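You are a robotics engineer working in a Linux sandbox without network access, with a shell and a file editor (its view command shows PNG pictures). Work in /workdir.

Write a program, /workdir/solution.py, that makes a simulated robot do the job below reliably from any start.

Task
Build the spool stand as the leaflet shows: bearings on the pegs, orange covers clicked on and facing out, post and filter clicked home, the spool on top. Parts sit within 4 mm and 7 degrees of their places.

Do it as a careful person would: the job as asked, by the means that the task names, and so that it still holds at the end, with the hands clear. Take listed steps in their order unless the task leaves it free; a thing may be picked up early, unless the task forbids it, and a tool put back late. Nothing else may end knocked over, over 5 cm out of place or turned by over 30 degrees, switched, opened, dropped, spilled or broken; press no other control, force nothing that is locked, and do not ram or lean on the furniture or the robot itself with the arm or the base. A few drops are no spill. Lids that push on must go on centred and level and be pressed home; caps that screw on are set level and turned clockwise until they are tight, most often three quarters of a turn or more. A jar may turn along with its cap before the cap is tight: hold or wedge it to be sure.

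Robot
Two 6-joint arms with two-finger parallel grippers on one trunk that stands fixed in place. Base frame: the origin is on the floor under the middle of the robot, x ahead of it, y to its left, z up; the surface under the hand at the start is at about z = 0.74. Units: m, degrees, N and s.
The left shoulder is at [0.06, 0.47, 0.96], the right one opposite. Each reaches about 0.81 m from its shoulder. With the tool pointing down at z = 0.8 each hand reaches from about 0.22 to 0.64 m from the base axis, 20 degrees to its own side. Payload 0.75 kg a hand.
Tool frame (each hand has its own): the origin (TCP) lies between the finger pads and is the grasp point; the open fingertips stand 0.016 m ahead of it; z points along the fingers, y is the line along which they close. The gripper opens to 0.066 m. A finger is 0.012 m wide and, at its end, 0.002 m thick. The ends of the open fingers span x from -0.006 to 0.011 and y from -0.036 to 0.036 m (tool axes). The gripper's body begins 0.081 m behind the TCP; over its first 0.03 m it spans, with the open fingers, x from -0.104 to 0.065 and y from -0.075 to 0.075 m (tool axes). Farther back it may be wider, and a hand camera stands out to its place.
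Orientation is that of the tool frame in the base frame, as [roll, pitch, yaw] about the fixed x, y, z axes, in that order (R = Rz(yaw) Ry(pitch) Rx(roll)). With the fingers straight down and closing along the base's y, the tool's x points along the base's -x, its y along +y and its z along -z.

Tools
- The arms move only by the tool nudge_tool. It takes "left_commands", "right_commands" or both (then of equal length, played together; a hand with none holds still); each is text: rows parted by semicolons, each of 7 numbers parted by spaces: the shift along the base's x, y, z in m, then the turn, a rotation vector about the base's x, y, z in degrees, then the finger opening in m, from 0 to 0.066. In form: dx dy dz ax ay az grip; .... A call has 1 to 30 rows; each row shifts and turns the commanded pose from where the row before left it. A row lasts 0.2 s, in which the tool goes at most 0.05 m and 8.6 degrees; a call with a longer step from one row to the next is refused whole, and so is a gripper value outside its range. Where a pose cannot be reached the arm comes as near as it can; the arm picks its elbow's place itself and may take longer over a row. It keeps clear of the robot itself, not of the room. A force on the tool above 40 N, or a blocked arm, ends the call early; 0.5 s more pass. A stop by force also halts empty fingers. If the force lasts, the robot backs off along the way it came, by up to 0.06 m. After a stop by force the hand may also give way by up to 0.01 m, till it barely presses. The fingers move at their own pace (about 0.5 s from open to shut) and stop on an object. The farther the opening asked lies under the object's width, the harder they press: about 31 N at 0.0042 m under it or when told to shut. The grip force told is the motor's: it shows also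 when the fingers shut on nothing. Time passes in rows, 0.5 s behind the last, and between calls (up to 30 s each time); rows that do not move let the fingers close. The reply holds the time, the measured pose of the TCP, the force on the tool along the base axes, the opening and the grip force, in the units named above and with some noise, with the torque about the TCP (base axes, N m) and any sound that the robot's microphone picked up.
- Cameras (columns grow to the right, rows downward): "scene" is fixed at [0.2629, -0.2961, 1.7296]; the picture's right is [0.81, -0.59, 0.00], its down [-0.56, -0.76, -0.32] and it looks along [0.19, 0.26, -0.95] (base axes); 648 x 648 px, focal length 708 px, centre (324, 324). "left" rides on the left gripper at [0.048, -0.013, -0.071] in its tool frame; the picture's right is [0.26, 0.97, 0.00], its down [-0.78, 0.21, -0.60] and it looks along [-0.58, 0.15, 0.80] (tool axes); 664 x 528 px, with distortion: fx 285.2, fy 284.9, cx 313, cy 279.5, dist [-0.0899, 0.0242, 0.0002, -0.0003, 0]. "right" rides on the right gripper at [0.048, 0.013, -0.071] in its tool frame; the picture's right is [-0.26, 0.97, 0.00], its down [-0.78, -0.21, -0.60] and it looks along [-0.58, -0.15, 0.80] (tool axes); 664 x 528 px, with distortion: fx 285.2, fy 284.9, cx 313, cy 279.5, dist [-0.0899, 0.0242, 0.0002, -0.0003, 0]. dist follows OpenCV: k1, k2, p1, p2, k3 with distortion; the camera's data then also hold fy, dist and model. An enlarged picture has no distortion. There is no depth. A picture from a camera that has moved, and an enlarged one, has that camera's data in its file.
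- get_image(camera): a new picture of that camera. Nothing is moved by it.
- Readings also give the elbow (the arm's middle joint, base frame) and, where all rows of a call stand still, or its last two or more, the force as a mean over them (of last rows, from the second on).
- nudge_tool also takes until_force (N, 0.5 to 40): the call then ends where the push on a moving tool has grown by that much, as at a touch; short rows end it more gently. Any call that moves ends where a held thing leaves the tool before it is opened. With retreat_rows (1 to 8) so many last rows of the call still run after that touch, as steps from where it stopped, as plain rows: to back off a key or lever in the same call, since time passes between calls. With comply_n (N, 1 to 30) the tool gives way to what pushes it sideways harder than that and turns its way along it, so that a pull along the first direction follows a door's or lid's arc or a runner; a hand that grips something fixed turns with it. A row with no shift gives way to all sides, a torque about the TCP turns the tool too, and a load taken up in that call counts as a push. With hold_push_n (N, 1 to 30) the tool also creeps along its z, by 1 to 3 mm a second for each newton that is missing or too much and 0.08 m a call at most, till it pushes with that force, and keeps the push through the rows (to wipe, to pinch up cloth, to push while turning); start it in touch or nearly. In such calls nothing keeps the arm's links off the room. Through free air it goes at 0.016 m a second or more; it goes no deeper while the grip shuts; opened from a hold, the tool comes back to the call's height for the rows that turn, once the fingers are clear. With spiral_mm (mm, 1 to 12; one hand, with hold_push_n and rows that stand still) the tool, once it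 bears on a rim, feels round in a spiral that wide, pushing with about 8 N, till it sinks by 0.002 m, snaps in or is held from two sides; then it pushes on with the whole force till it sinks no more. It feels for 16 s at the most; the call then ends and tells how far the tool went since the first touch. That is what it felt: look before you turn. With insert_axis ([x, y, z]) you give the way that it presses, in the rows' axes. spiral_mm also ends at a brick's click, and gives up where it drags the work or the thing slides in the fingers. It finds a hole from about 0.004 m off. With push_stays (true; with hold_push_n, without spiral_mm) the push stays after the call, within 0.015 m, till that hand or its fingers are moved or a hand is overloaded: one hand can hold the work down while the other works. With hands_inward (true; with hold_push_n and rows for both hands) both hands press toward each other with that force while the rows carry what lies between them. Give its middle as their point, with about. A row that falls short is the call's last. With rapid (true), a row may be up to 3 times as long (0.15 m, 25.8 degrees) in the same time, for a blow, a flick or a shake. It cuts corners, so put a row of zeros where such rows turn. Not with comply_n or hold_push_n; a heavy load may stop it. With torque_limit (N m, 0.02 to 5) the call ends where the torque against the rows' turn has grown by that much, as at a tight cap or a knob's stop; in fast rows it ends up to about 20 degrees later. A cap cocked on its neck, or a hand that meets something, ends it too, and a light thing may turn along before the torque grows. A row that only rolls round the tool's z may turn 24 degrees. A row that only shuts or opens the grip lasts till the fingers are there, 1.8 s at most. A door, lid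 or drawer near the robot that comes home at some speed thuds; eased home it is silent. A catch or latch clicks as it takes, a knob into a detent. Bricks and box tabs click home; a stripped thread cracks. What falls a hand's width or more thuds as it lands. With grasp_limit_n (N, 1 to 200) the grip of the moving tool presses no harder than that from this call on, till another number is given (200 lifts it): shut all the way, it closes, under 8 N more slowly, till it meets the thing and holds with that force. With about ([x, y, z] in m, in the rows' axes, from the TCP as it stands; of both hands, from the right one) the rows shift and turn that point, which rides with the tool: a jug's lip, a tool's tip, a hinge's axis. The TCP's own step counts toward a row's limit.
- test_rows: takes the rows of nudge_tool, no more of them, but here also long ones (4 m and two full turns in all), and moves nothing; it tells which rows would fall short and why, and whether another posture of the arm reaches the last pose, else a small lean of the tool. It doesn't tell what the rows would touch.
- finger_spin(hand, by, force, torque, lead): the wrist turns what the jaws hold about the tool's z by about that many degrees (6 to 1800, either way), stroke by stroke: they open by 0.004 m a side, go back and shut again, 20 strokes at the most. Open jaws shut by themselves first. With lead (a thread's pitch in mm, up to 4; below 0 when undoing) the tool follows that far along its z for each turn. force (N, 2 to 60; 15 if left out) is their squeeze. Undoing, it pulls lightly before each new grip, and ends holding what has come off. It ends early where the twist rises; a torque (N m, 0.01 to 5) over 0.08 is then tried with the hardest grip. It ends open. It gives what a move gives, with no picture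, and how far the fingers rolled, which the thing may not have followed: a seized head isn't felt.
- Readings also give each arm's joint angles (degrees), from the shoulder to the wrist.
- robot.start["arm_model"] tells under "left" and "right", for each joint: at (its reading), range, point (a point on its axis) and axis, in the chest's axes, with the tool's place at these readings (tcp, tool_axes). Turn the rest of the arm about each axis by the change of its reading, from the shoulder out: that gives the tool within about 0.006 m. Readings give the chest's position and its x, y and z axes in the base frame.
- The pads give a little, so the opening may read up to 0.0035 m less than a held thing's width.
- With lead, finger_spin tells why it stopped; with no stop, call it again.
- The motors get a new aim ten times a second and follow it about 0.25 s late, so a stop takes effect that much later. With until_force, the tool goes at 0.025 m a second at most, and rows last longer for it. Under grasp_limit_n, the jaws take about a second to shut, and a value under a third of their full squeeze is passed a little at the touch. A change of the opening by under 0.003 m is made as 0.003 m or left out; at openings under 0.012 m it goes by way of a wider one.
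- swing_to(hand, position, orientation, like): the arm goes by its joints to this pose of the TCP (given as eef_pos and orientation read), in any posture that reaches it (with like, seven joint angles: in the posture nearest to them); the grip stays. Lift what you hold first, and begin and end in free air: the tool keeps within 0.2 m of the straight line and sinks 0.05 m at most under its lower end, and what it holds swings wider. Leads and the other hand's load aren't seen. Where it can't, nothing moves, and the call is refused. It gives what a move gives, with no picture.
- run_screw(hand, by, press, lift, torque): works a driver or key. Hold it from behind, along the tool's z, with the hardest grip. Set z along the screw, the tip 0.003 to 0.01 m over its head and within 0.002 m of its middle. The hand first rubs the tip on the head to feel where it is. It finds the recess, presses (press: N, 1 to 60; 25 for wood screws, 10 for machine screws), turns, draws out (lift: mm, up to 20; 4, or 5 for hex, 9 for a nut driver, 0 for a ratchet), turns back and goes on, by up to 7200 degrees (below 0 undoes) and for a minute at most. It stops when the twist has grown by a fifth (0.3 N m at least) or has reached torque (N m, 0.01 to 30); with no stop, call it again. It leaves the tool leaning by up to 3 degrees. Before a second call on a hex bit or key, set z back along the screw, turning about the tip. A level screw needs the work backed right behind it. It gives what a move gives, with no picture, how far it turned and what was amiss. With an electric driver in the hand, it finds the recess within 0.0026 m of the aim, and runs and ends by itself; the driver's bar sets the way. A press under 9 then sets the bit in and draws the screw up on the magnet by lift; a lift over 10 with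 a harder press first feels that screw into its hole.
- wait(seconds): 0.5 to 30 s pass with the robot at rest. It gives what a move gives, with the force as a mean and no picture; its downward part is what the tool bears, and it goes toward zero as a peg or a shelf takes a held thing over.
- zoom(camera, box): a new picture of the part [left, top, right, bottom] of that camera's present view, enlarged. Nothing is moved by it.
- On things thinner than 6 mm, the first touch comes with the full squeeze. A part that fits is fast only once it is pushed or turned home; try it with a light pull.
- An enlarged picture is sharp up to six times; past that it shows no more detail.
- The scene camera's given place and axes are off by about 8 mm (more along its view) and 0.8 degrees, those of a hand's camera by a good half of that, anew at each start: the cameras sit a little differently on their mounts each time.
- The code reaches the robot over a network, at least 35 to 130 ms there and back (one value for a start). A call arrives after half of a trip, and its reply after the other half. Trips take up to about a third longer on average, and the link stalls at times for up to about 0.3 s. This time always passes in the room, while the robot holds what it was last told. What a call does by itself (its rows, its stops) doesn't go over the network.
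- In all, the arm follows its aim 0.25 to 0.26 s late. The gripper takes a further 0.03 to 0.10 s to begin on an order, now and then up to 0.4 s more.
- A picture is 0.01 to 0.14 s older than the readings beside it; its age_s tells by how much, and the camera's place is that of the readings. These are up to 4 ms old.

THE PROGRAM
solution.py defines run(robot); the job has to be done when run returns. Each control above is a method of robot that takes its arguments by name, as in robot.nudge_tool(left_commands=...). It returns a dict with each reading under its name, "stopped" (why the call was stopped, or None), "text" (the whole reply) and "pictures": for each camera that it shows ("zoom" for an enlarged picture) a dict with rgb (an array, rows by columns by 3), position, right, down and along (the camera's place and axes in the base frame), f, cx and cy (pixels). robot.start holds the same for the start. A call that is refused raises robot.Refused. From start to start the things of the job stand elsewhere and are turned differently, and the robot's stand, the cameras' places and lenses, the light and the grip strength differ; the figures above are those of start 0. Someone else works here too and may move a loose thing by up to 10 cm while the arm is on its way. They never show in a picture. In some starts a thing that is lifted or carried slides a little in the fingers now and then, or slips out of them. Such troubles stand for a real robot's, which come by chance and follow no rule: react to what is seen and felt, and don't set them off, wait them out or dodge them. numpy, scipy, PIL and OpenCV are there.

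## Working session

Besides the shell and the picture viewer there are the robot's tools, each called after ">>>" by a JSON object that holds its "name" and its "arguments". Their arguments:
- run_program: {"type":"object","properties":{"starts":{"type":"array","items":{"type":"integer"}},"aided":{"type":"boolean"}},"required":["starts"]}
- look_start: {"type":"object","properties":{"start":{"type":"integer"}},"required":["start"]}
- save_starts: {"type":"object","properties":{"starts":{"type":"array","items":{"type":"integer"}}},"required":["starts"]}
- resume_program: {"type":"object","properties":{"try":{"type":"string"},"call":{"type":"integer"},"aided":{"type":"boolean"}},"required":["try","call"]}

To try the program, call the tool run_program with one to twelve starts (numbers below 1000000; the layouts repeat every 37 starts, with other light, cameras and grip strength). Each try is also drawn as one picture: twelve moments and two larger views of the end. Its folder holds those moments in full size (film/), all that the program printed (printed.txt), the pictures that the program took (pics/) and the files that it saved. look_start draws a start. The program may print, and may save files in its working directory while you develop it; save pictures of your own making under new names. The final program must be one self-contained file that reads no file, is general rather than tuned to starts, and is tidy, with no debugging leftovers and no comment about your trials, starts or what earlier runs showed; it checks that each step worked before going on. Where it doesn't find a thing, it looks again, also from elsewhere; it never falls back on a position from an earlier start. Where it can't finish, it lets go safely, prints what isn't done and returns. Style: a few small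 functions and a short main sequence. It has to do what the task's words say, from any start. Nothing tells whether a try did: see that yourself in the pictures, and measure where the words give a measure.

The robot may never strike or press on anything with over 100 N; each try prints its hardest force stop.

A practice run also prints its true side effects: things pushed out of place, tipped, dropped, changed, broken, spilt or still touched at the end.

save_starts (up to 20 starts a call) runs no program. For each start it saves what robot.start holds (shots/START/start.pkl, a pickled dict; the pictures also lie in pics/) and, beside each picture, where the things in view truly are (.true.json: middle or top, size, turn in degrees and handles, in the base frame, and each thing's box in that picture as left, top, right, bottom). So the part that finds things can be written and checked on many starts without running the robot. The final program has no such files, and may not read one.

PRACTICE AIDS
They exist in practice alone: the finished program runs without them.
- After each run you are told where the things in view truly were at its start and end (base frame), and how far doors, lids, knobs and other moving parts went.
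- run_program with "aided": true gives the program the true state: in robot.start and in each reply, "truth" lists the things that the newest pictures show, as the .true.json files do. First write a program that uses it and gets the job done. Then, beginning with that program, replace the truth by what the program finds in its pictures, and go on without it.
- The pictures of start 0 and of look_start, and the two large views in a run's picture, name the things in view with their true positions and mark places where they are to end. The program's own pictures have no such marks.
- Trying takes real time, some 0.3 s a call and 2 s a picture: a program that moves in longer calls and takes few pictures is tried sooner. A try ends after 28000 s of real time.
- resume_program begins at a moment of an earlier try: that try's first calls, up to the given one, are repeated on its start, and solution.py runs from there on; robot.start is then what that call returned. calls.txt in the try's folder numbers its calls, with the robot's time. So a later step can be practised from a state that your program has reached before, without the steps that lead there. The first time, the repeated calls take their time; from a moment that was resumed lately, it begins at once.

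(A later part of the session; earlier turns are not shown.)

```bash
cd /workdir; cat src/g_*.py src/h_*.py
```

```text
# ---------------------------------------------------------------- planning

def hand(T, opening):
    return [Body(fingers(round(opening)), T), Body(PALM, T)]


def backed(T, distance):
    return T @ pose(-distance * Z)


def room(bodies, obstacles, limit):
    """How far bodies stay from the table and the obstacles, at most the limit."""
    lowest = min(apply(body.pose, body.shape.corners)[:, 2].min() for body in bodies)
    return clearance(bodies, obstacles, min(limit, lowest - TABLE))


def crowding(free):
    return 6 * np.exp(-free / 1.5) if free > 1.0 else np.inf


def cheapest(options, extra_cost, count, slack=0.0):
    """The best few of (cost, option), with an extra cost that is only worked out where it can matter."""
    best = []
    for cost, option in sorted(options, key=lambda o: o[0])[:3000]:
        if cost + slack >= (best[-1][0] if len(best) == count else np.inf):
            break
        cost += extra_cost(option)
        if cost < np.inf:
            best = sorted([*best, (cost, option)], key=lambda o: o[0])[:count]
    return best


class Grasp:
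    """A pose of the tool in a part's axes and the part's width there; closing may twist the part."""

    def __init__(self, tool, width, twist=0):
        self.tool, self.width, self.twist = tool, width, twist
        self.opening = 66 if twist else min(66, width + 12)

    def on(self, part):
        T = part.pose @ self.tool
        return turn(self.twist * Z, T[:3, 3]) @ T

    def twin(self, twin):
        return Grasp(twin @ self.tool, self.width)


@functools.cache
def grasps(kind):
    """All (cost, grasp) in which the hand touches a part with its fingertips alone."""
    found = {}
    for (point, axis, width), sign, swing, depth in itertools.product(kind.pinches, (1, -1), range(0, 360, 15), (1, 3, 6)):
        tool = pose(point) @ turn(swing * axis) @ facing(np.roll(axis, 1), sign * axis) @ pose([-3.6, 0, depth - 16])
        if clearance(hand(tool, width + 8), [Body(kind, SAME)], 4) > 3.3:
            for twin in kind.twins:
                found[tuple((twin @ tool + 0.0123).round(1).flat)] = 1.5 / (depth + 1), Grasp(twin @ tool, width)
    return list(found.values())


def posture(side, T):
    """A cost of a tool pose near the table, least with the fingers straight down and the joints at ease."""
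    return (angle(T[:3, 2], -Z) / 45) ** 2 + strain(side, T) if T[2, 2] < -0.45 else np.inf


def access(side, T, opening, obstacles):
    """The cost of bringing a hand to a pose along its fingers."""
    free = min(room(hand(backed(T, distance), opening), obstacles, 6) for distance in (0, 10, 30))
    return crowding(free) + 0.3 * strain(side, backed(T, 50))


def picks(side, part, obstacles):
    """The best (cost, grasp) to pick a part up."""
    options = [(cost + posture(side, grasp.on(part)) + abs(twist) / 5, grasp)
               for cost, plain in grasps(part.shape) if abs((part.pose @ plain.tool)[2, 1]) < 0.3
               for twist in ((0, -15, 15, -30, 30) if part.shape in (FRAME, COVER) else [0])
               for grasp in [Grasp(plain.tool, plain.width, twist)]]
    return cheapest(options, lambda grasp: access(side, grasp.on(part), grasp.opening, obstacles) + crowding(
        clearance(hand(grasp.on(part), grasp.opening), [part], 6)), 120, 0.5)


def placings(side, holds, seat, obstacles, count):
    """The best of the (cost, grasp) to put a part into its seat."""
    def extra_cost(grasp):
        start, end = (seat.goal(out) @ grasp.tool for out in (seat.depth + 8, 0))
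        return (access(side, end, grasp.width + 6, obstacles) + 0.3 * strain(side, start)
                + crowding(room(hand(start, grasp.width) + hand(end, grasp.width), obstacles, 6)))
    return cheapest([(cost + posture(side, seat.goal() @ grasp.tool), grasp) for cost, grasp in holds], extra_cost, count, 0.3)


def meeting(side, first, second, obstacles):
    """The cost and the part's pose for a hand-over from the arm on this side."""
    sharing = crowding(clearance(hand(first.tool, first.opening), hand(second.tool, second.opening), 9) - 2)
    if sharing == np.inf:
        return np.inf, None
    a, b = first.tool[:3, 2], second.tool[:3, 2]
    own = facing(a + b + 0.01 * first.tool[:3, 0], side * (a - b), (first.tool[:3, 3] + second.tool[:3, 3]) / 2)
    options = []
    for at, pitch, yaw in itertools.product([(400, 30, 890), (380, 0, 960)], range(-60, 61, 30), (-25, 0, 25)):
        P = pose(at) @ turn(yaw * Z) @ turn(pitch * Y) @ facing(-Z, Y) @ inv(own)
        options.append((strain(side, P @ first.tool) + strain(-side, P @ second.tool) + (pitch / 90) ** 2 + (at[2] - 890) / 100, P))
    best = cheapest(options, lambda P: crowding(room(hand(P @ first.tool, 66) + hand(P @ second.tool, 66), obstacles, 30) - 20), 1)
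    return (sharing + best[0][0] / 3, best[0][1]) if best else (np.inf, None)


def hand_over_cost(side, holds, takes, obstacles, later=lambda grasp: 0.0):
    """The cost and the two grasps of the best hand-over between two lists of (cost, grasp)."""
    between = np.degrees(np.arccos(0.99999 * np.inner(*([grasp.tool[:3, 2] for _, grasp in them] for them in (holds, takes)))))
    costs = np.add.outer([cost for cost, _ in holds], [cost for cost, _ in takes]) + 2 + ((between - 130) / 60) ** 2
    options = [(costs[i, j], (holds[i][1], takes[j][1])) for i, j in zip(*np.nonzero(between > 80))]

    def extra_cost(pair):
        cost = meeting(side, *pair, obstacles)[0]
        return cost + later(pair[1]) if cost < np.inf else cost
    return (cheapest(options, extra_cost, 1, 0.7) or [(np.inf, (None, None))])[0]


def route(holds, seat, obstacles):
    """From lists of (cost, grasp) for each side: the side and grasp that lead to a seat most easily.

    The third value is the grasp with which the other hand has to take over, or None.
    """
    kind, found = seat.kind, [(np.inf, None)]
    last = {side: [(cost, grasp.twin(twin)) for cost, grasp in placings(side, grasps(kind), seat, obstacles, 10)
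                   for twin in kind.twins] for side in (1, -1)}
    holds = {side: own for side, own in holds.items() if own}
    for side, own in holds.items():
        alike = {grasp.twin(twin): (cost, grasp) for cost, grasp in own for twin in kind.twins}
        for cost, best in placings(side, [(cost, twin) for twin, (cost, _) in alike.items()], seat, obstacles, 1):
            found.append((cost, (side, alike[best][1], None)))
        if last[-side]:
            cost, pair = hand_over_cost(side, own[:40], last[-side], obstacles)
            found.append((cost, (side, *pair)))
    for side, own in holds.items():
        if last[side] and min(cost for cost, _ in found) > (least := last[side][0][0] + 2.5) + own[0][0] + 4:
            cost, pair = hand_over_cost(side, own[:5], grasps(kind), obstacles, functools.cache(
                lambda grasp: hand_over_cost(-side, [(0, grasp)], last[side], obstacles)[0] - least))
            found.append((cost + least, (side, *pair)))
    return min(found, key=lambda o: o[0])


class Seat:
    """Where a kind of part belongs on another; it goes in against that one's z axis, by the depth."""

    def __init__(self, kind, on, at, depth):
        self.kind, self.on, self.at, self.depth = kind, on, at, depth
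        self.part = None

    def goal(self, out=0.0):
        return self.on.part.pose @ pose(out * Z) @ self.at


def leaflet_steps(base):
    frames = [Seat(FRAME, base, facing(s * X, Z, (9.75 * s, 0, 48)), 19) for s in (1, -1)]
    rollers = [Seat(kind, frame, pose(at), depth) for frame in frames for kind, at, depth in
               [(BEARING, (-40, 0, 12.5), 11.5), (BEARING, (40, 0, 12.5), 11.5), (COVER, (0, 0, 15.45), 5)]]
    post = Seat(POST, base, pose((0, -96.3, 15.4)), 14)
    return [*frames, *rollers, post, Seat(FILTER, post, pose(58 * Z), 10.5), Seat(SPOOL, base, facing(X, Z, (0, 0, 118.4)), 12)]


# -------------------------------------------------------------------- arms

# How far each joint's aim has to lead it before it moves, and how far a move of it then scatters.
PLAY = np.array([0.15, 0.8, 0.4, 0.16, 0.18, 0.12])
SCATTER = np.array([0.1, 0.13, 0.2, 0.13, 0.2, 0.2])


class Trouble(Exception):
    """A step has not worked."""


class Arm:
    """One arm with its gripper and camera. Poses and joint angles are the true ones, as far as known."""

    def __init__(self, cell, name, side):
        self.cell, self.name, self.side = cell, name, side
        self.offsets, self.sag = np.zeros(6), np.zeros(6)
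        self.held = self.grasp = self.table_colour = None
        self.opening, self.drift = 66, SAME
        self.read(cell.robot.start)
        self.aim = self.reading
        self.lens = {key: value for key, value in cell.robot.start['pictures'][name].items() if key != 'rgb'}
        self.mount = inv(self.pose) @ facing(self.lens['along'], self.lens['down'], 1000 * self.lens['position'])

    def read(self, reply):
        axes = Rotation.from_euler('xyz', reply[self.name + '_orientation'], degrees=True).as_matrix()
        self.reading = backward(self.side, pose(1000 * np.array(reply[self.name + '_eef_pos']), axes))
        self.width, self.force = 1000 * reply[self.name + '_width'], np.array(reply[self.name + '_ft_force'])
        if self.held:
            self.held.pose = self.pose @ inv(self.grasp.tool)

    @property
    def q(self):
        return self.reading + self.offsets

    @property
    def pose(self):
        return forward(self.side, self.q)

    @property
    def other(self):
        return next(arm for arm in self.cell.arms if arm is not self)

    def bodies(self, q=None):
        """Hand, forearm and what is held, now or at other joint angles."""
        chain = links(self.side, self.q if q is None else q)
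        load = [Body(self.held.shape, chain[-1] @ inv(self.grasp.tool))] if self.held else []
        return [*hand(chain[-1], self.width), Body(WRIST, chain[3]), *load]

    def send(self, aims, rest=1, **options):
        """Lead the motors' aim through these joint angles; gives the last reply."""
        rows, self.drift = [], SAME
        for aim in aims:
            for q in np.linspace(self.aim, aim, int(abs(aim - self.aim).max() / 4) + 2)[1:]:
                step = gap(forward(self.side, self.aim), forward(self.side, q))
                parts = int(max(norm(step[:3]) / 45, norm(step[3:]) / 8)) + 1
                rows += [step / parts] * parts
                self.aim = q
        rows = [' '.join(f'{v:.6f}' for v in (*row[:3] / 1000, *row[3:], self.opening / 1000)) for row in rows + [np.zeros(6)] * rest]
        for k in range(0, len(rows), 30):
            reply = self.cell.robot.nudge_tool(**{self.name + '_commands': ';'.join(rows[k:k + 30])}, **options)
            for arm in self.cell.arms:
                arm.read(reply)
            if reply['stopped']:
                self.aim = self.reading + self.sag
                raise Trouble(f'the {self.name} arm was stopped: {reply["stopped"]}')
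        if self.held and not self.opening and self.width < self.grasp.width - 6:
            raise Trouble(f'the {self.held.shape.name} slipped out of the {self.name} hand')
        return reply

    def follow(self, stops, learn=1.0):
        """Go through these joint angles, leading each joint by its play, and learn from the miss."""
        aims, q = [], self.q
        for stop in stops:
            lead = PLAY * np.sign(np.round(stop - q, 2))
            aims += [q + lead, stop + lead]
            q = stop
        reply = self.send([aim - self.offsets + self.sag for aim in aims])
        self.sag += learn * (lead != 0) * np.clip(q - self.q, -1.5, 1.5)
        return reply

    def slide(self, goal, learn=0.6):
        """Take the tool to a pose on a straight line."""
        start, step = self.pose, gap(self.pose, goal)
        n = int(max(norm(step[:3]) / 30, norm(step[3:]) / 10)) + 1
        return self.follow([backward(self.side, moved(start, step * (k + 1) / n)) for k in range(n)], learn)

    def settle(self, goal, tolerance, tries=8, spot=SAME, weights=np.diag([1, 1, 1, 0.6, 0.6, 0.6])):
        """Bring a spot that rides with the tool close to a pose, each time with as few joints as will do."""
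        for _ in range(tries):
            miss = weights @ gap(self.pose @ spot, goal)
            if norm(miss) < tolerance:
                return True
            J = weights @ np.array([gap(self.pose @ spot, forward(self.side, self.q + 0.01 * e) @ spot) for e in np.eye(6)]).T / 0.01
            options = []
            for used in itertools.product((0, 1), repeat=6):
                step = np.linalg.solve((J * used).T @ (J * used) + 0.05 * np.eye(6), (J * used).T @ miss)
                options.append((norm(miss - J @ step) ** 2 + norm(J * used * SCATTER) ** 2, step))
            self.follow([self.q + min(options[1:], key=lambda o: o[0])[1]], 0.4)
        return norm(weights @ gap(self.pose @ spot, goal)) < tolerance

    def travel(self, goal):
        """Take the tool to a pose through free air, over what is in the way."""
        obstacles = self.cell.obstacles(self.held) + self.other.bodies()
        ends = self.q, backward(self.side, goal)
        margin = min(25, *(0.7 * room(self.bodies(q), obstacles, 40) for q in ends))
        for first, second in sorted(itertools.product([0, 40, 90, 160, 240], repeat=2), key=sum):
            raised = [np.clip(backward(self.side, pose(lift * Z) @ T), *LIMITS.T) for lift, T in ((first, self.pose), (second, goal)) if lift]
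            stops = [ends[0], *raised, ends[1]]
            path = np.vstack([np.linspace(a, b, int(norm((b - a) * [1, 1, 1, 0.4, 0.4, 0.25]) / 1.5) + 2) for a, b in zip(stops, stops[1:])])
            if all(room(self.bodies(q), obstacles, 30) >= margin for q in np.r_[path[3::7], path]):
                return self.follow(stops[1:])
        raise Trouble(f'the {self.name} arm has no free way')

    def grip(self, opening):
        self.opening = opening
        return self.send([], rest=3)

    def picture(self, points=None):
        """An undistorted picture, enlarged on some points."""
        frame = [0, 0, 664, 528]
        if points is not None:
            local = apply(inv(self.pose @ self.mount), points)
            rays = np.clip(local[:, :2] / np.maximum(local[:, 2:], 10), -1.3, 1.3)
            r2 = (rays ** 2).sum(1, keepdims=True)
            pixels = self.lens['f'] * rays * (1 + self.lens['dist'][0] * r2 + self.lens['dist'][1] * r2 ** 2)
            middle = np.clip((pixels.min(0) + pixels.max(0)) / 2 + [self.lens['cx'], self.lens['cy']], 40, [624, 488])
            half = np.maximum(np.ptp(pixels, axis=0) / 2 + 4, 55)
            frame = np.clip(np.r_[middle - half, middle + half], 0, frame[2:] * 2).astype(int).tolist()
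        return self.cell.robot.zoom(camera=self.name, box=frame)['pictures']['zoom']

    def view(self, picture):
        view = View(picture, self.table_colour, self.drift @ self.pose @ self.mount, self.mount, fingers(round(self.width)))
        view.arm, view.reading = self, self.reading
        return view

    def look(self, points=None):
        return self.view(self.picture(points))
```

```bash
cd /workdir; cat src/i_*.py src/j_*.py; echo ------; cat dev/dbg2.py; echo ------; cat dev/e1.py; echo -----; cat mk.sh sh.py; cat v/h.py
```

```text
# -------------------------------------------------------------------- cell

def looking_down(side, x, y, z, pitch=3):
    return pose([x, -side * y, z]) @ turn(-pitch * Y) @ facing(-Z, Y)


def around(body, margin):
    return apply(body.pose, box(*zip(body.shape.low - margin, body.shape.high + margin)))


class Cell:
    """The robot and what it knows of the things on the table."""

    POSTS = [(330, 130, 1020), (420, 110, 980, 30), (400, 320, 1060, 30), (310, 340, 1000)]

    def __init__(self, robot):
        self.robot = robot
        self.arms = [Arm(self, 'left', -1), Arm(self, 'right', 1)]
        self.things, self.fixed = [], [STAND]
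        self.base = Seat(BASE, None, SAME, 0)
        self.seats = leaflet_steps(self.base)

    def arm(self, side):
        return self.arms[side > 0]

    def obstacles(self, *apart_from):
        return [body for body in self.things + self.fixed if body not in apart_from]

    def stand(self):
        """The base and all that is on it."""
        return [seat.part for seat in [self.base, *self.seats] if seat.part]

    def park(self, arm):
        arm.travel(looking_down(arm.side, 290, 400, 1040))

    def first_views(self, arm):
        """Pictures of the table from one hand; they also show its camera's tint and true place."""
        shots = []
        for post in self.POSTS:
            arm.travel(looking_down(arm.side, *post))
            shots.append((arm.picture(), arm.reading))
        arm.table_colour = np.median(np.vstack([picture['rgb'][20:200].reshape(-1, 3) for picture, _ in shots[:2]]), 0)
        views = [View(picture, arm.table_colour, arm.mount, inv(arm.mount), fingers(66)) for picture, _ in shots]
        own = Body(fingers(round(arm.width)), SAME)
        own.pose = align(views[0], [own], 14)[1]
        fit(views, [own], [([own], SAME, [6, 6, 6, 0.4, 0.4, 0.4])], 6)
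        arm.mount = inv(own.pose) @ arm.mount
        for view, (_, reading) in zip(views, shots):
            view.arm, view.reading, view.mount, view.fingers = arm, reading, arm.mount, own.shape
            view.pose = forward(arm.side, reading) @ arm.mount
        self.park(arm)
        return views

    def survey(self):
        for arm in self.arms:
            self.park(arm)
        views = [view for arm in self.arms for view in self.first_views(arm)]
        calibrate(self.arms, views)
        for kind, count in [(BASE, 1), (SPOOL, 1), (LEAFLET, 1), (RACK, 1), (FRAME, 2), (COVER, 2), (FILTER, 1), (BEARING, 4), (HELD_POST, 1)]:
            for _, body in find(views, kind, self.obstacles())[:count]:
                self.note(body)
        self.base.part = self.loose(BASE)[0]
        leftmost = max(body.middle[1] for body in self.things if body.shape is not LEAFLET)
        self.fixed.append(Body(NEIGHBOUR, pose((leftmost + 110) * Y)))

    def note(self, body):
        if body.shape is HELD_POST:
            self.things += [Body(HOLDER, body.pose), Body(POST, body.pose @ pose(5.5 * Z))]
        else:
            self.things.append(body)
        if body.shape is SPOOL:
            self.things.append(Body(CHOCK, facing(Z, body.pose[:3, 2], [*body.pose[:2, 3], TABLE])))

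    def loose(self, kind):
        return [body for body in self.things if body.shape is kind and body not in self.stand()]

    def spot(self, view, body, group, reach, swings=(SAME,)):
        """Fit a body that is within reach of where it is thought to be; gives the share of it that was seen."""
        members, pivot, _ = group
        others = self.obstacles(body) + view.arm.other.bodies()[:2]
        guesses = [pivot @ swing @ inv(pivot) @ body.pose for swing in swings]
        shift_all(members, best_match(view, body.shape, guesses, reach, others)[1] @ inv(body.pose))
        return support(fit([view], [body], [group], 4, others), body)

    def spot_stand(self, view, reach, steady):
        """Fit the stand to a view; or, if it is known to be steady, the view to the stand."""
        stand, others = self.stand(), self.obstacles() + view.arm.other.bodies()[:2]
        shift = align(view, stand, reach, others)[1]
        members = [view] if steady else stand
        shift_all(members, inv(shift) if steady else shift)
        spread = [6, 6, 6, 1, 1, 1] if steady else [8, 8, 2, 0.5, 0.5, 4]
        return support(fit([view], stand, [(members, stand[0].pose, spread)], 5, others), stand[0])


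# ------------------------------------------------------------------ skills

def check_hold(arm):
    """Look how the part really sits in the fingers."""
    part = arm.held
    pads = arm.pose @ pose([3.6, 0, 12])
    share = arm.cell.spot(arm.look(around(part, 8)), part, ([part], pads, [3, 1, 3, 2, 5, 2]), 7,
                          [turn(a * Y) for a in (0, -8, 8)])
    arm.grasp = Grasp(inv(part.pose) @ arm.pose, arm.grasp.width)
    return share


def take(arm, part, grasp, spread):
    """Close in on a part by sight and grip it."""
    cell = arm.cell
    arm.opening = grasp.opening
    arm.travel(backed(grasp.on(part), 50))
    for distance, reach in ((22, 14), (0, 4)):
        share = cell.spot(arm.look(around(part, reach + 3)), part, ([part], pose(part.middle), spread), reach)
        if share < 0.25:
            raise Trouble(f'the {part.shape.name} is not where it was')
        arm.slide(backed(grasp.on(part), distance))
        arm.settle(backed(grasp.on(part), distance), 1.2, 3)
    arm.grip(0)
    if abs(arm.width + 1 - grasp.width) > 3:
        raise Trouble(f'the grip on the {part.shape.name} missed')


def pick(arm, part, grasp):
    arm.cell.park(arm.other)
    take(arm, part, grasp, [6, 6, 1.5, 0.7, 0.7, 6])
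    arm.held, arm.grasp = part, Grasp(grasp.tool, grasp.width)
    arm.slide(pose(20 * Z) @ arm.pose)
    arm.slide(pose(35 * Z) @ arm.pose)
    check_hold(arm)


def hand_over(giver, grasp):
    cell, taker, part = giver.cell, giver.other, giver.held
    _, place = meeting(giver.side, giver.grasp, grasp, cell.obstacles(part))
    giver.travel(place @ giver.grasp.tool)
    check_hold(giver)
    before = giver.grasp
    giver.held = None
    take(taker, part, grasp, [5, 5, 5, 1.5, 1.5, 1.5])
    taker.held, taker.grasp = part, Grasp(grasp.tool, grasp.width)
    giver.grip(before.opening)
    giver.slide(backed(giver.pose, 50))
    giver.opening = 66
    cell.park(giver)
    check_hold(taker)


def fetch(cell, seat):
    """Get a part into a hand, in a grasp that suits its seat."""
    options = [(*route({side: picks(side, part, cell.obstacles(part)) for side in (1, -1)}, seat, cell.obstacles(part)), part)
               for part in cell.loose(seat.kind)[:1]]
    cost, (side, grasp, then), part = min(options, key=lambda o: o[0])
    arm = cell.arm(side)
    pick(arm, part, grasp)
    for _ in range(5):
        cost, (side, grasp, then) = route({arm.side: [(0, arm.grasp)]}, seat, cell.obstacles(part))
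        if then is None:
            return arm
        hand_over(arm, then)
        arm = arm.other
    raise Trouble('no grasp')


def watch(arm, seat):
    """Take the free hand's camera to where it sees a seat well, and from another side than the working hand's."""
    cell, worker = arm.cell, arm.other
    ready = Body(seat.kind, seat.goal(seat.depth + 2))
    tool = ready.pose @ worker.grasp.tool
    working = [body for T in (tool, backed(tool, 60), seat.goal() @ worker.grasp.tool) for body in hand(T, worker.width)]
    points = apply(ready.pose, ready.shape.skin[::1 + len(ready.shape.skin) // 60])
    middle, others = seat.goal(seat.depth / 2)[:3, 3], cell.obstacles(worker.held, seat.on.part)
    own_ray = unit(middle - (tool @ worker.mount)[:3, 3])
    options = []
    for heading, slope, distance in itertools.product(range(0, 360, 15), (15, 27, 40), (210, 280, 360, 450)):
        ray = (turn(heading * Z) @ turn(slope * Y))[:3, 0]
        T = facing(ray, -Z, middle - distance * ray) @ turn(15 * arm.side * Z) @ inv(arm.mount)
        options.append((strain(arm.side, T) + 3 * (ray @ own_ray) ** 2 + distance / 200, T))

    def extra_cost(T):
        eye, hidden = (T @ arm.mount)[:3, 3], np.zeros(len(points), bool)
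        for other in others + working[:2]:
            hidden |= other.shape.hides(apply(inv(other.pose), eye), apply(inv(other.pose), points))
        return 4 * hidden.mean() + crowding(room(hand(T, 66), others + working, 50) - 35)
    arm.opening = 66
    arm.travel(cheapest(options, extra_cost, 1)[0][1])


def gauge(arm, seat, reach):
    """Look with both hands at how a part stands to its seat."""
    cell, part, stand = arm.cell, arm.held, arm.cell.stand()
    points = np.r_[around(part, reach + 4), around(Body(part.shape, seat.goal()), reach + 12)]
    views = [eye.look(points) for eye in (arm, arm.other)]
    groups = [(stand, cell.base.part.pose, [4, 4, 2, 0.5, 0.5, 2]), ([views[1]], pose(part.middle), [5, 5, 5, 0.7, 0.7, 0.7]),
              ([part], arm.pose @ pose([3.6, 0, 12]), [2, 0.7, 2, 1.5, 3, 1.5])]
    groups += [([body], body.pose, [0.6, 0.6, 0.6, 1.2, 0.5, 0.5]) for body in stand[1:]]
    edges = fit(views, [part, *stand], groups, reach, cell.obstacles() + arm.bodies()[:2])
    arm.grasp = Grasp(inv(part.pose) @ arm.pose, arm.grasp.width)
    arm.other.drift = views[1].pose @ inv(arm.other.pose @ arm.other.mount)
    return edges


def offer(arm, seat):
    """Bring the held part close in front of its seat."""
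    cell, part = arm.cell, arm.held
    twins = [(0, arm.grasp.twin(twin)) for twin in part.shape.twins]
    arm.grasp = placings(arm.side, twins, seat, cell.obstacles(part), 1)[0][1]
    part.pose = arm.pose @ inv(arm.grasp.tool)
    arm.travel(pose(45 * Z) @ seat.goal(seat.depth + 8) @ arm.grasp.tool)
    base = cell.base.part
    cell.spot_stand(arm.look(), 20, steady=False)
    watch(arm.other, seat)
    arm.slide(seat.goal(seat.depth + 6) @ arm.grasp.tool)
    view = arm.other.look(around(base, 10))
    cell.spot_stand(view, 16, steady=True)
    arm.other.drift = view.pose @ inv(arm.other.pose @ arm.other.mount)


def aim_at(arm, seat, out, tolerance, tries):
    part = arm.held
    lever = max(0.4, np.radians(part.shape.radius))
    way = seat.on.part.pose[:3, 2]
    weights = np.diag([1, 1, 1, lever, lever, lever])
    weights[:3, :3] -= 0.5 * np.outer(way, way)
    return arm.settle(seat.goal(out), tolerance, tries, inv(arm.grasp.tool), weights)


def miss(seat, part):
    """How a part stands off its seat, in the axes of what the seat is on."""
    back = inv(seat.on.part.pose)
    return gap(seat.at, back @ part.pose)
------

# ---- development harness
import pickle, io, time, base64, traceback, sys
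np.set_printoptions(suppress=True, precision=1, linewidth=220)
LOG = open('log.txt', 'w'); T0 = time.process_time(); NPIC = [0]; G = globals(); LAST = {}
def log(*a): print('%4d %5.0f' % (LAST.get('n', 0), time.process_time() - T0), *a, file=LOG, flush=True)
class Proxy:
    def __init__(s, r): s.r = r; s.start = r.start; s.Refused = r.Refused
    def __getattr__(s, k):
        def f(**kw):
            rep = getattr(s.r, k)(**kw); LAST['n'] = LAST.get('n', 0) + 1
            if 'truth' in rep and k in ('zoom', 'get_image'): LAST['truth'] = rep['truth']
            if k not in ('zoom', 'get_image'):
                for l in rep['text'].split('\n'):
                    if not l.startswith(('t:', 'left_', 'right_', 'chest', 'left joints', 'right joints')) and l.strip(): log('   >', l[:200])
            return rep
        return f
def overlay(view, edges):
    im = np.ascontiguousarray((np.clip(view.rgb * .62, 0, 1) ** .7 * 255).astype(np.uint8))
    for e in edges:
        if e.view is not view or not e.count: continue
        world, off, w, _ = e.match(0.3)
        for u, k in zip(view.project(world)[0], w):
            cv2.circle(im, tuple(int(round(a * 16)) for a in np.clip(u, -999, 9999)), 14, (255, 0, 255) if k > .4 else (0, 0, 255), -1, cv2.LINE_AA, 4)
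    return im
_fit = fit; DATA = []
def fit(views, bodies, groups, reach, others=()):
    caller = sys._getframe(1).f_code.co_name
    before = [inv(g[1]) @ g[0][0].pose for g in groups]
    edges = _fit(views, bodies, groups, reach, others)
    if caller not in ('sightings', 'find'):
        NPIC[0] += 1; name = 'f%03d' % NPIC[0]
        ims = [overlay(v, edges) for v in views[:2]]; h = max(i.shape[0] for i in ims)
        cv2.imwrite(name + '.jpg', np.hstack([np.pad(i, ((0, h - len(i)), (0, 0), (0, 0))) for i in ims])[..., ::-1], [1, 88])
        log('  fit', name, caller, ' '.join('%s %.2f' % (getattr(b.shape, 'name', 'fing')[:3], support(edges, b)) for b in bodies[:5]),
            *[gap(b, pose(b[:3, 3]) @ pose((inv(g[1]) @ g[0][0].pose @ inv(b))[:3, 3], (inv(g[1]) @ g[0][0].pose)[:3, :3])) for b, g in list(zip(before, groups))[:3]])
    return edges
def wrap(owner, name, after=None):
    f = getattr(owner, name) if owner else G[name]
    def g(*a, **k):
        r = f(*a, **k)
        after(r, *a)
        return r
    setattr(owner, name, g) if owner else G.__setitem__(name, g)
wrap(Arm, 'travel', lambda r, s, goal: log(' travel', s.name, goal[:3, 3], 'miss', gap(goal, s.pose), 'q', s.q.round()))
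wrap(Arm, 'slide', lambda r, s, goal, *a: log(' slide', s.name, goal[:3, 3], 'miss', gap(goal, s.pose), 'F', s.force))
wrap(Arm, 'settle', lambda r, s, goal, tol, tries=8, spot=SAME, *a: log(' settle', s.name, r, 'miss', gap(goal, s.pose @ spot), 'F', s.force))
wrap(Arm, 'grip', lambda r, s, o: log(' grip', s.name, o, '%.1f' % s.width, 'F', s.force))
def gdesc(g): return 'None' if g is None else 'at %s z %s y %s w %.0f tw %s' % (g.tool[:3, 3], g.tool[:3, 2], g.tool[:3, 1], g.width, g.twist)
wrap(None, 'route', lambda r, h, seat, *a: log('route', seat.kind.name, '%.1f' % r[0], *([r[1][0], gdesc(r[1][1]), '=>', gdesc(r[1][2])] if r[1] else [])))
wrap(None, 'check_hold', lambda r, arm: log('  hold', arm.name, gdesc(arm.grasp)))
wrap(None, 'calibrate', lambda r, arms, v: log('offsets', *[a.offsets for a in arms]))
def tru(names=None):
    for t in LAST.get('truth', []):
        if names is None or any(n in t['name'] for n in names): log('   T', t['name'], np.array(t['centre']) * 1e3, t.get('yaw'), t.get('tilt'), t.get('foot_top_z'))
class Pk(pickle.Pickler):
    def persistent_id(s, o):
        if isinstance(o, Proxy): return 'ROBOT'
        if isinstance(o, (Shape, type)) or o is STAND: return next((k for k, v in G.items() if v is o), None)
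def save(cell, tag):
    b = io.BytesIO(); Pk(b).dump(cell); open('state_%s_%d.pkl' % (tag, LAST['n']), 'wb').write(b.getvalue())
def load(robot):
    class Up(pickle.Unpickler):
        def persistent_load(s, k): return robot if k == 'ROBOT' else G[k]
    cell = Up(io.BytesIO(base64.b64decode(STATE))).load(); LAST['n'] = STATE_N
    for a, b in zip(cell.seats, leaflet_steps(cell.base)): a.at, a.depth = b.at, b.depth
    return cell
def run(robot):
    robot = Proxy(robot)
    try: experiment(robot)
    except Exception: log(traceback.format_exc()); print(traceback.format_exc()[-300:])
------
def experiment(robot):
    if STATE: cell = load(robot)
    else:
        cell = Cell(robot); cell.survey(); save(cell, 'survey')
        for b in cell.things: log(b.shape.name, b.middle)
    for i, seat in enumerate(cell.seats[:2]):
        if seat.part: continue
        arm = next((a for a in cell.arms if a.held), None) or fetch(cell, seat); part = arm.held; save(cell, 'held%d' % i)
        offer(arm, seat)
        def g(reach): gauge(arm, seat, reach); log('MISS', miss(seat, part)); tru(['frame', 'base'])
        g(4); arm.slide(seat.goal(seat.depth + 3) @ arm.grasp.tool); aim_at(arm, seat, seat.depth + 3, 1, 4)
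        g(2); aim_at(arm, seat, seat.depth + 1, .6, 12)
        for out in (seat.depth - 4, 8, 2, -2, -5, -9):
            arm.slide(seat.goal(out) @ arm.grasp.tool, 0)
            if out in (8, -2, -9): g(2)
        arm.slide(arm.pose, 0); arm.held = None; seat.part = part
        arm.grip(arm.grasp.width + 6); arm.slide(backed(arm.pose, 50)); arm.opening = 66
        arm.look(); tru(['frame', 'base']); save(cell, 'done%d' % i)
-----
#!/bin/bash
# mk.sh experiment.py [state.pkl]
cd /workdir; cat src/*.py dev/dbg2.py dev/$1 > solution.py
if [ -n "$2" ]; then python3 - "$2" >> solution.py <<'EOP'
import sys,base64
print('\nSTATE=%r\nSTATE_N=%s'%(base64.b64encode(open(sys.argv[1],'rb').read()).decode(),sys.argv[1][:-4].split('_')[-1]))
EOP
else echo -e "\nSTATE=None" >> solution.py; fi
python3 -c "import ast;ast.parse(open('solution.py').read())"
import sys,glob,cv2,numpy as np
d=sorted(glob.glob('runs/%s*'%sys.argv[1]))[0]; ims=[cv2.imread('%s/f%03d.jpg'%(d,int(k))) for k in sys.argv[3:]]; H=int(sys.argv[2])
ims=[cv2.resize(i,None,fx=H/len(i),fy=H/len(i),interpolation=cv2.INTER_AREA) for i in ims]
rows=[[]]
for i,k in zip(ims,sys.argv[3:]):
    cv2.putText(i,k,(4,16),0,.55,(0,255,255),2)
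    if rows[-1] and sum(a.shape[1] for a in rows[-1])+i.shape[1]>1500: rows.append([])
    rows[-1].append(i[:H] if len(i)>=H else np.pad(i,((0,H-len(i)),(0,0),(0,0))))
rows=[np.hstack(r) for r in rows]; W=max(r.shape[1] for r in rows)
cv2.imwrite('v/a.png',np.vstack([np.pad(r,((0,0),(0,W-r.shape[1]),(0,0))) for r in rows]))
import sys,pickle,time,glob,json; sys.path[:0]=['/workdir']
from tools import *
for f in ('a_geom','b_shapes','c_parts','d_vision','e_kin','f_survey','g_plan'): exec(open(f'/workdir/src/{f}.py').read())
np.set_printoptions(suppress=True,precision=2,linewidth=170)
def overlay(view, edges, gamma=.7, scale=1):
    im = np.ascontiguousarray((np.clip(view.rgb*.62,0,1) ** gamma * 255).astype(np.uint8))
    if scale != 1: im = cv2.resize(im, None, fx=scale, fy=scale, interpolation=cv2.INTER_CUBIC)
    for e in edges:
        if e.view is not view or not e.count: continue
        world, off, w, _ = e.match(0.3)
        for u, k in zip((view.project(world)[0] + .5) * scale - .5, w):
            cv2.circle(im, tuple(int(round(a * 16)) for a in u), 12, (255, 0, 255) if k > .4 else (0, 0, 255), -1, cv2.LINE_AA, 4)
    return im
STARTS=(0,1,2,3,4,5,7,9,11,13,16,19)
def campose(p): return facing(p['along'],p['down'],1000*np.asarray(p['position']))

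def things(s):
    out={}
    for f in glob.glob(f'/workdir/shots/{s}/pics/*.true.json'):
        for t in json.load(open(f))['things']: out[(t['name'],tuple(t['centre']))]=t
    try:
        for r in pickle.load(open(f'/workdir/runs/011_start{s}/rec.pkl','rb')):
            for t in r[4]: out[(t['name'],tuple(t['centre']))]=t
    except FileNotFoundError: pass
    return list(out.values())
NAMES={'stand base':BASE,'roller frame':FRAME,'frame cover':COVER,'ball bearing':BEARING,'guide post':POST,'dust filter':FILTER,'small spool':SPOOL,'bearing rack':RACK,'post holder':HOLDER,'leaflet':LEAFLET}
SIDE={'left':-1,'right':1}
def ik(s,T): return backward(s,T)
fk=forward
def reading(r, h): return pose(1000 * np.array(r[h + '_eef_pos']), Rotation.from_euler('xyz', r[h + '_orientation'], degrees=True).as_matrix())
def layout(s):
    out=[]
    for t in things(s):
        k=NAMES.get(t['name'],CHOCK if t['name']=='spool chock' else None)
        if k is None: continue
        T=turn((t['yaw']+(90 if k is CHOCK else 0))*Z)@k.rests[0]; c=1e3*np.array(t['centre'])
        if k is POST: T[2,3]+=5.5
        T[:2,3]=c[:2]-apply(T,k.middle)[:2]
        if k is HOLDER: k=Kind('holder',[('grey', box(25, 25, (0, 5))), ('grey', box(14, 11, (5, 19)))])
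        if not any(b.shape.name==k.name and norm(b.pose[:3,3]-T[:3,3])<5 for b in out): out.append(Body(k,T))
    return out
```

View /workdir/start0/pics/000_scene.png

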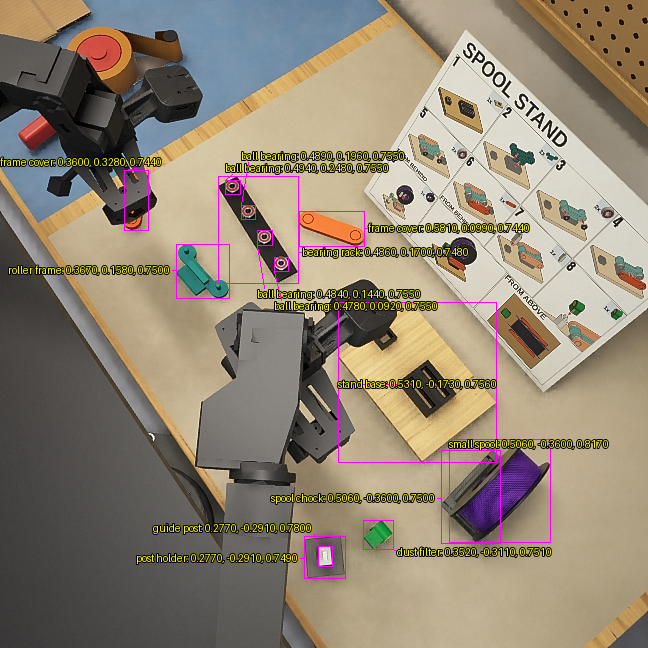

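View /workdir/v/leaf.png

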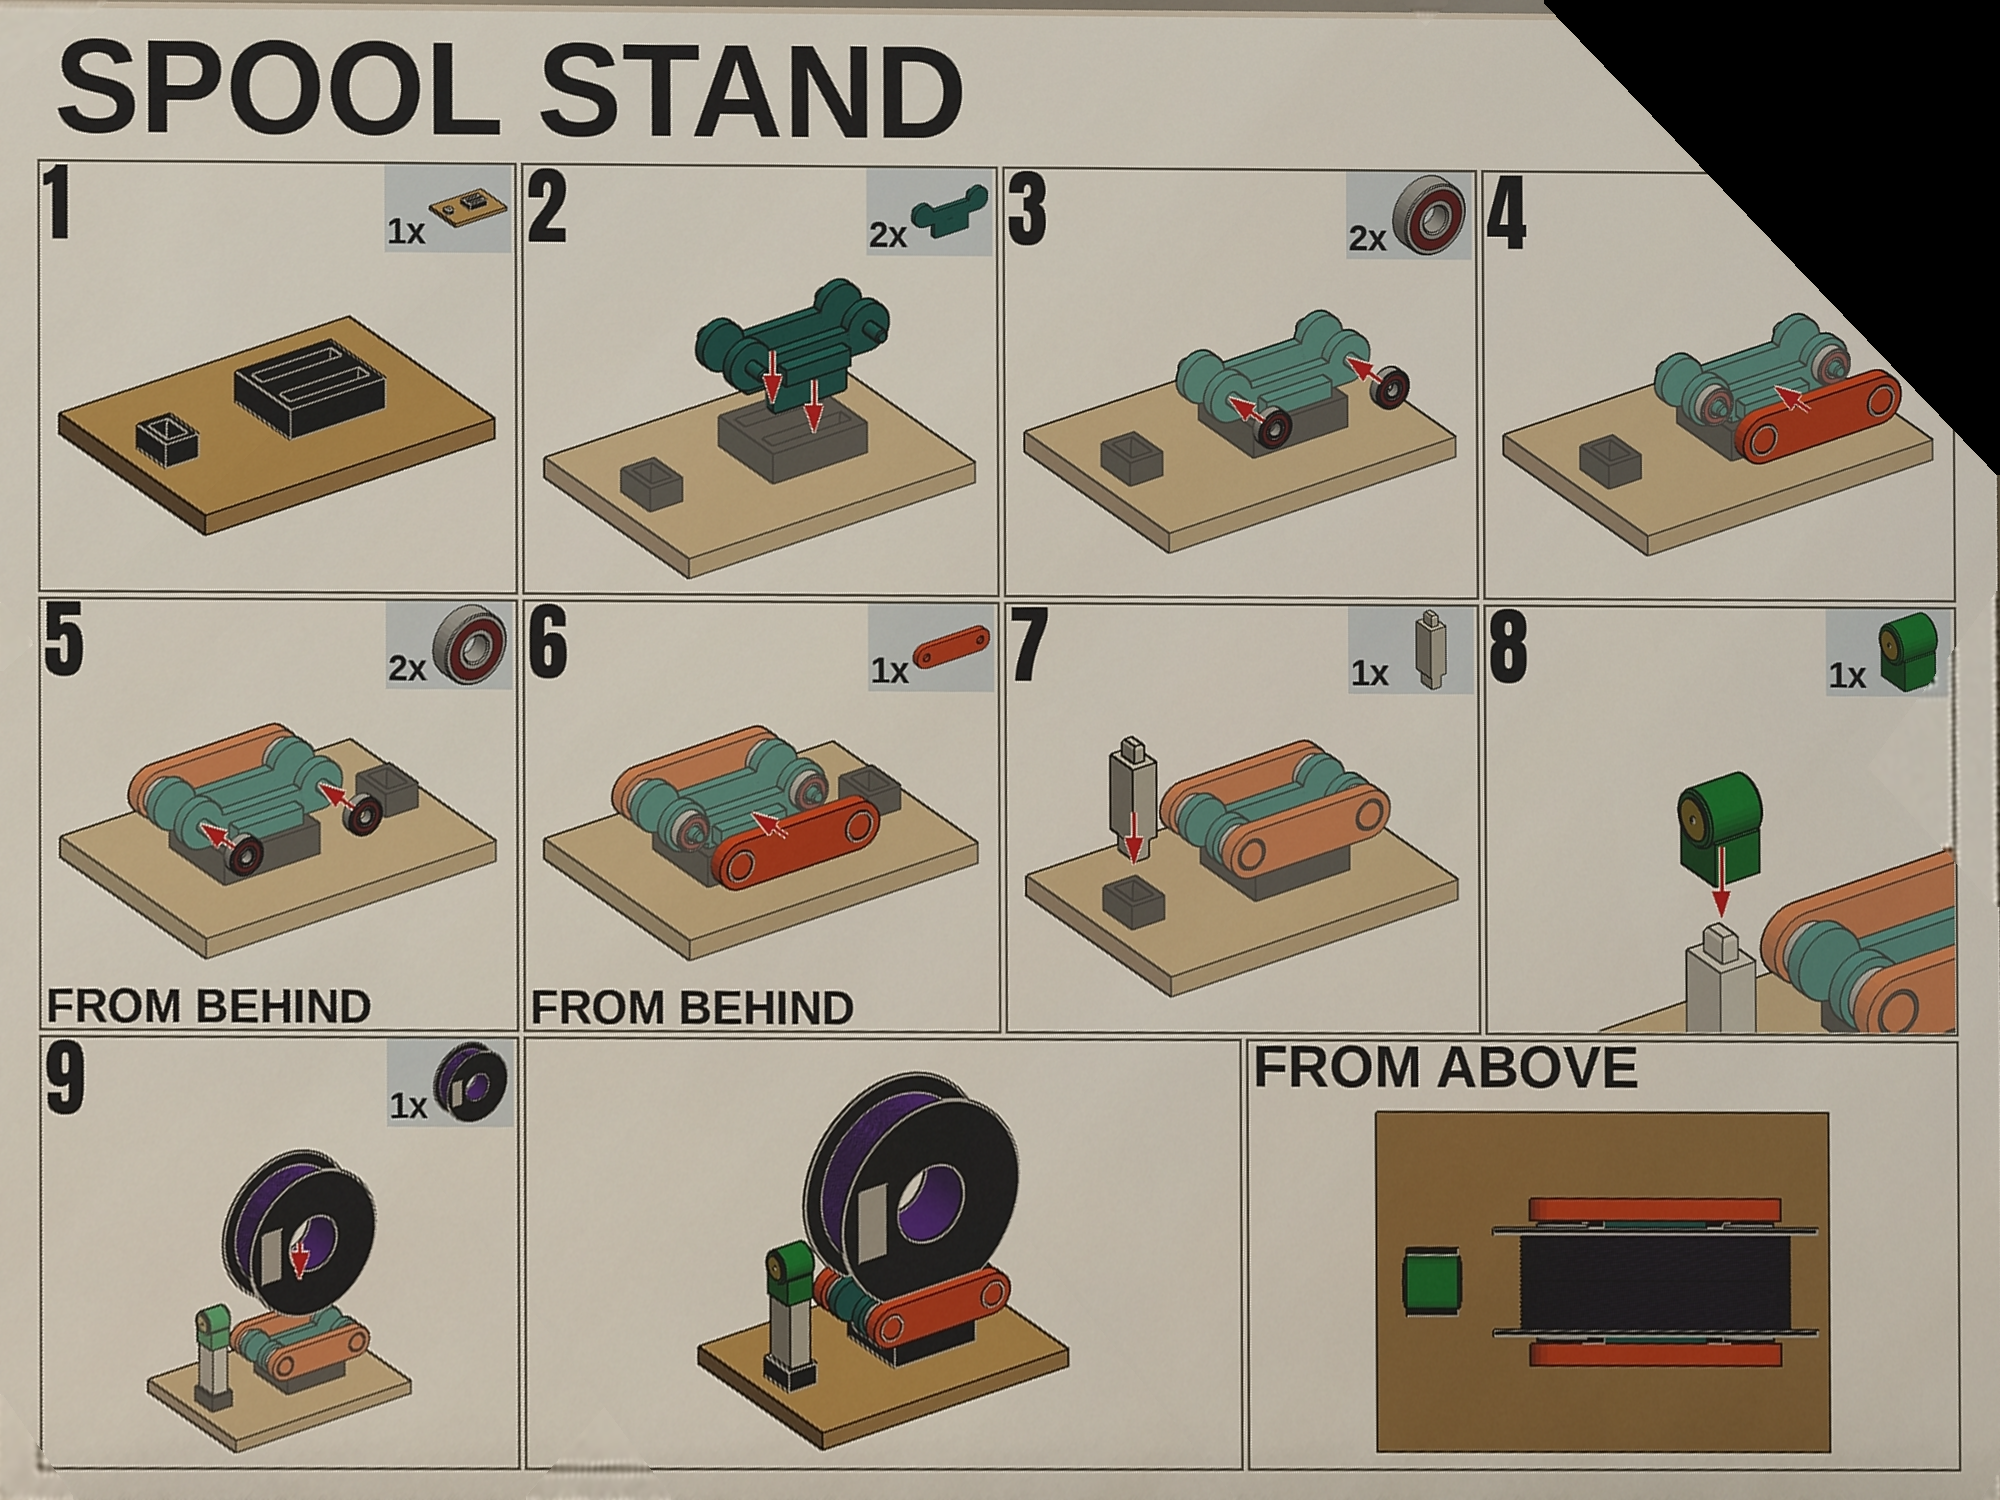

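```bash
cd /workdir; ls runs/013_start11 | head -60; tail -5 runs/013_start11/calls.txt; python3 sh.py 013 330 4 7 12 13 14 17 19 21
```

```text
calls.txt
f001.jpg
f002.jpg
f003.jpg
f004.jpg
f005.jpg
f006.jpg
f007.jpg
f008.jpg
f009.jpg
f010.jpg
f011.jpg
f012.jpg
f013.jpg
f014.jpg
f015.jpg
f016.jpg
f017.jpg
f018.jpg
f019.jpg
f020.jpg
f021.jpg
film
film.png
log.txt
pics
printed.txt
solution.py
state_done0_90.pkl
state_done1_165.pkl
state_held0_52.pkl
state_held1_122.pkl
161 264.9 s zoom
162 266.7 s nudge_tool
163 268.1 s nudge_tool
164 269.7 s nudge_tool
165 269.8 s zoom
```

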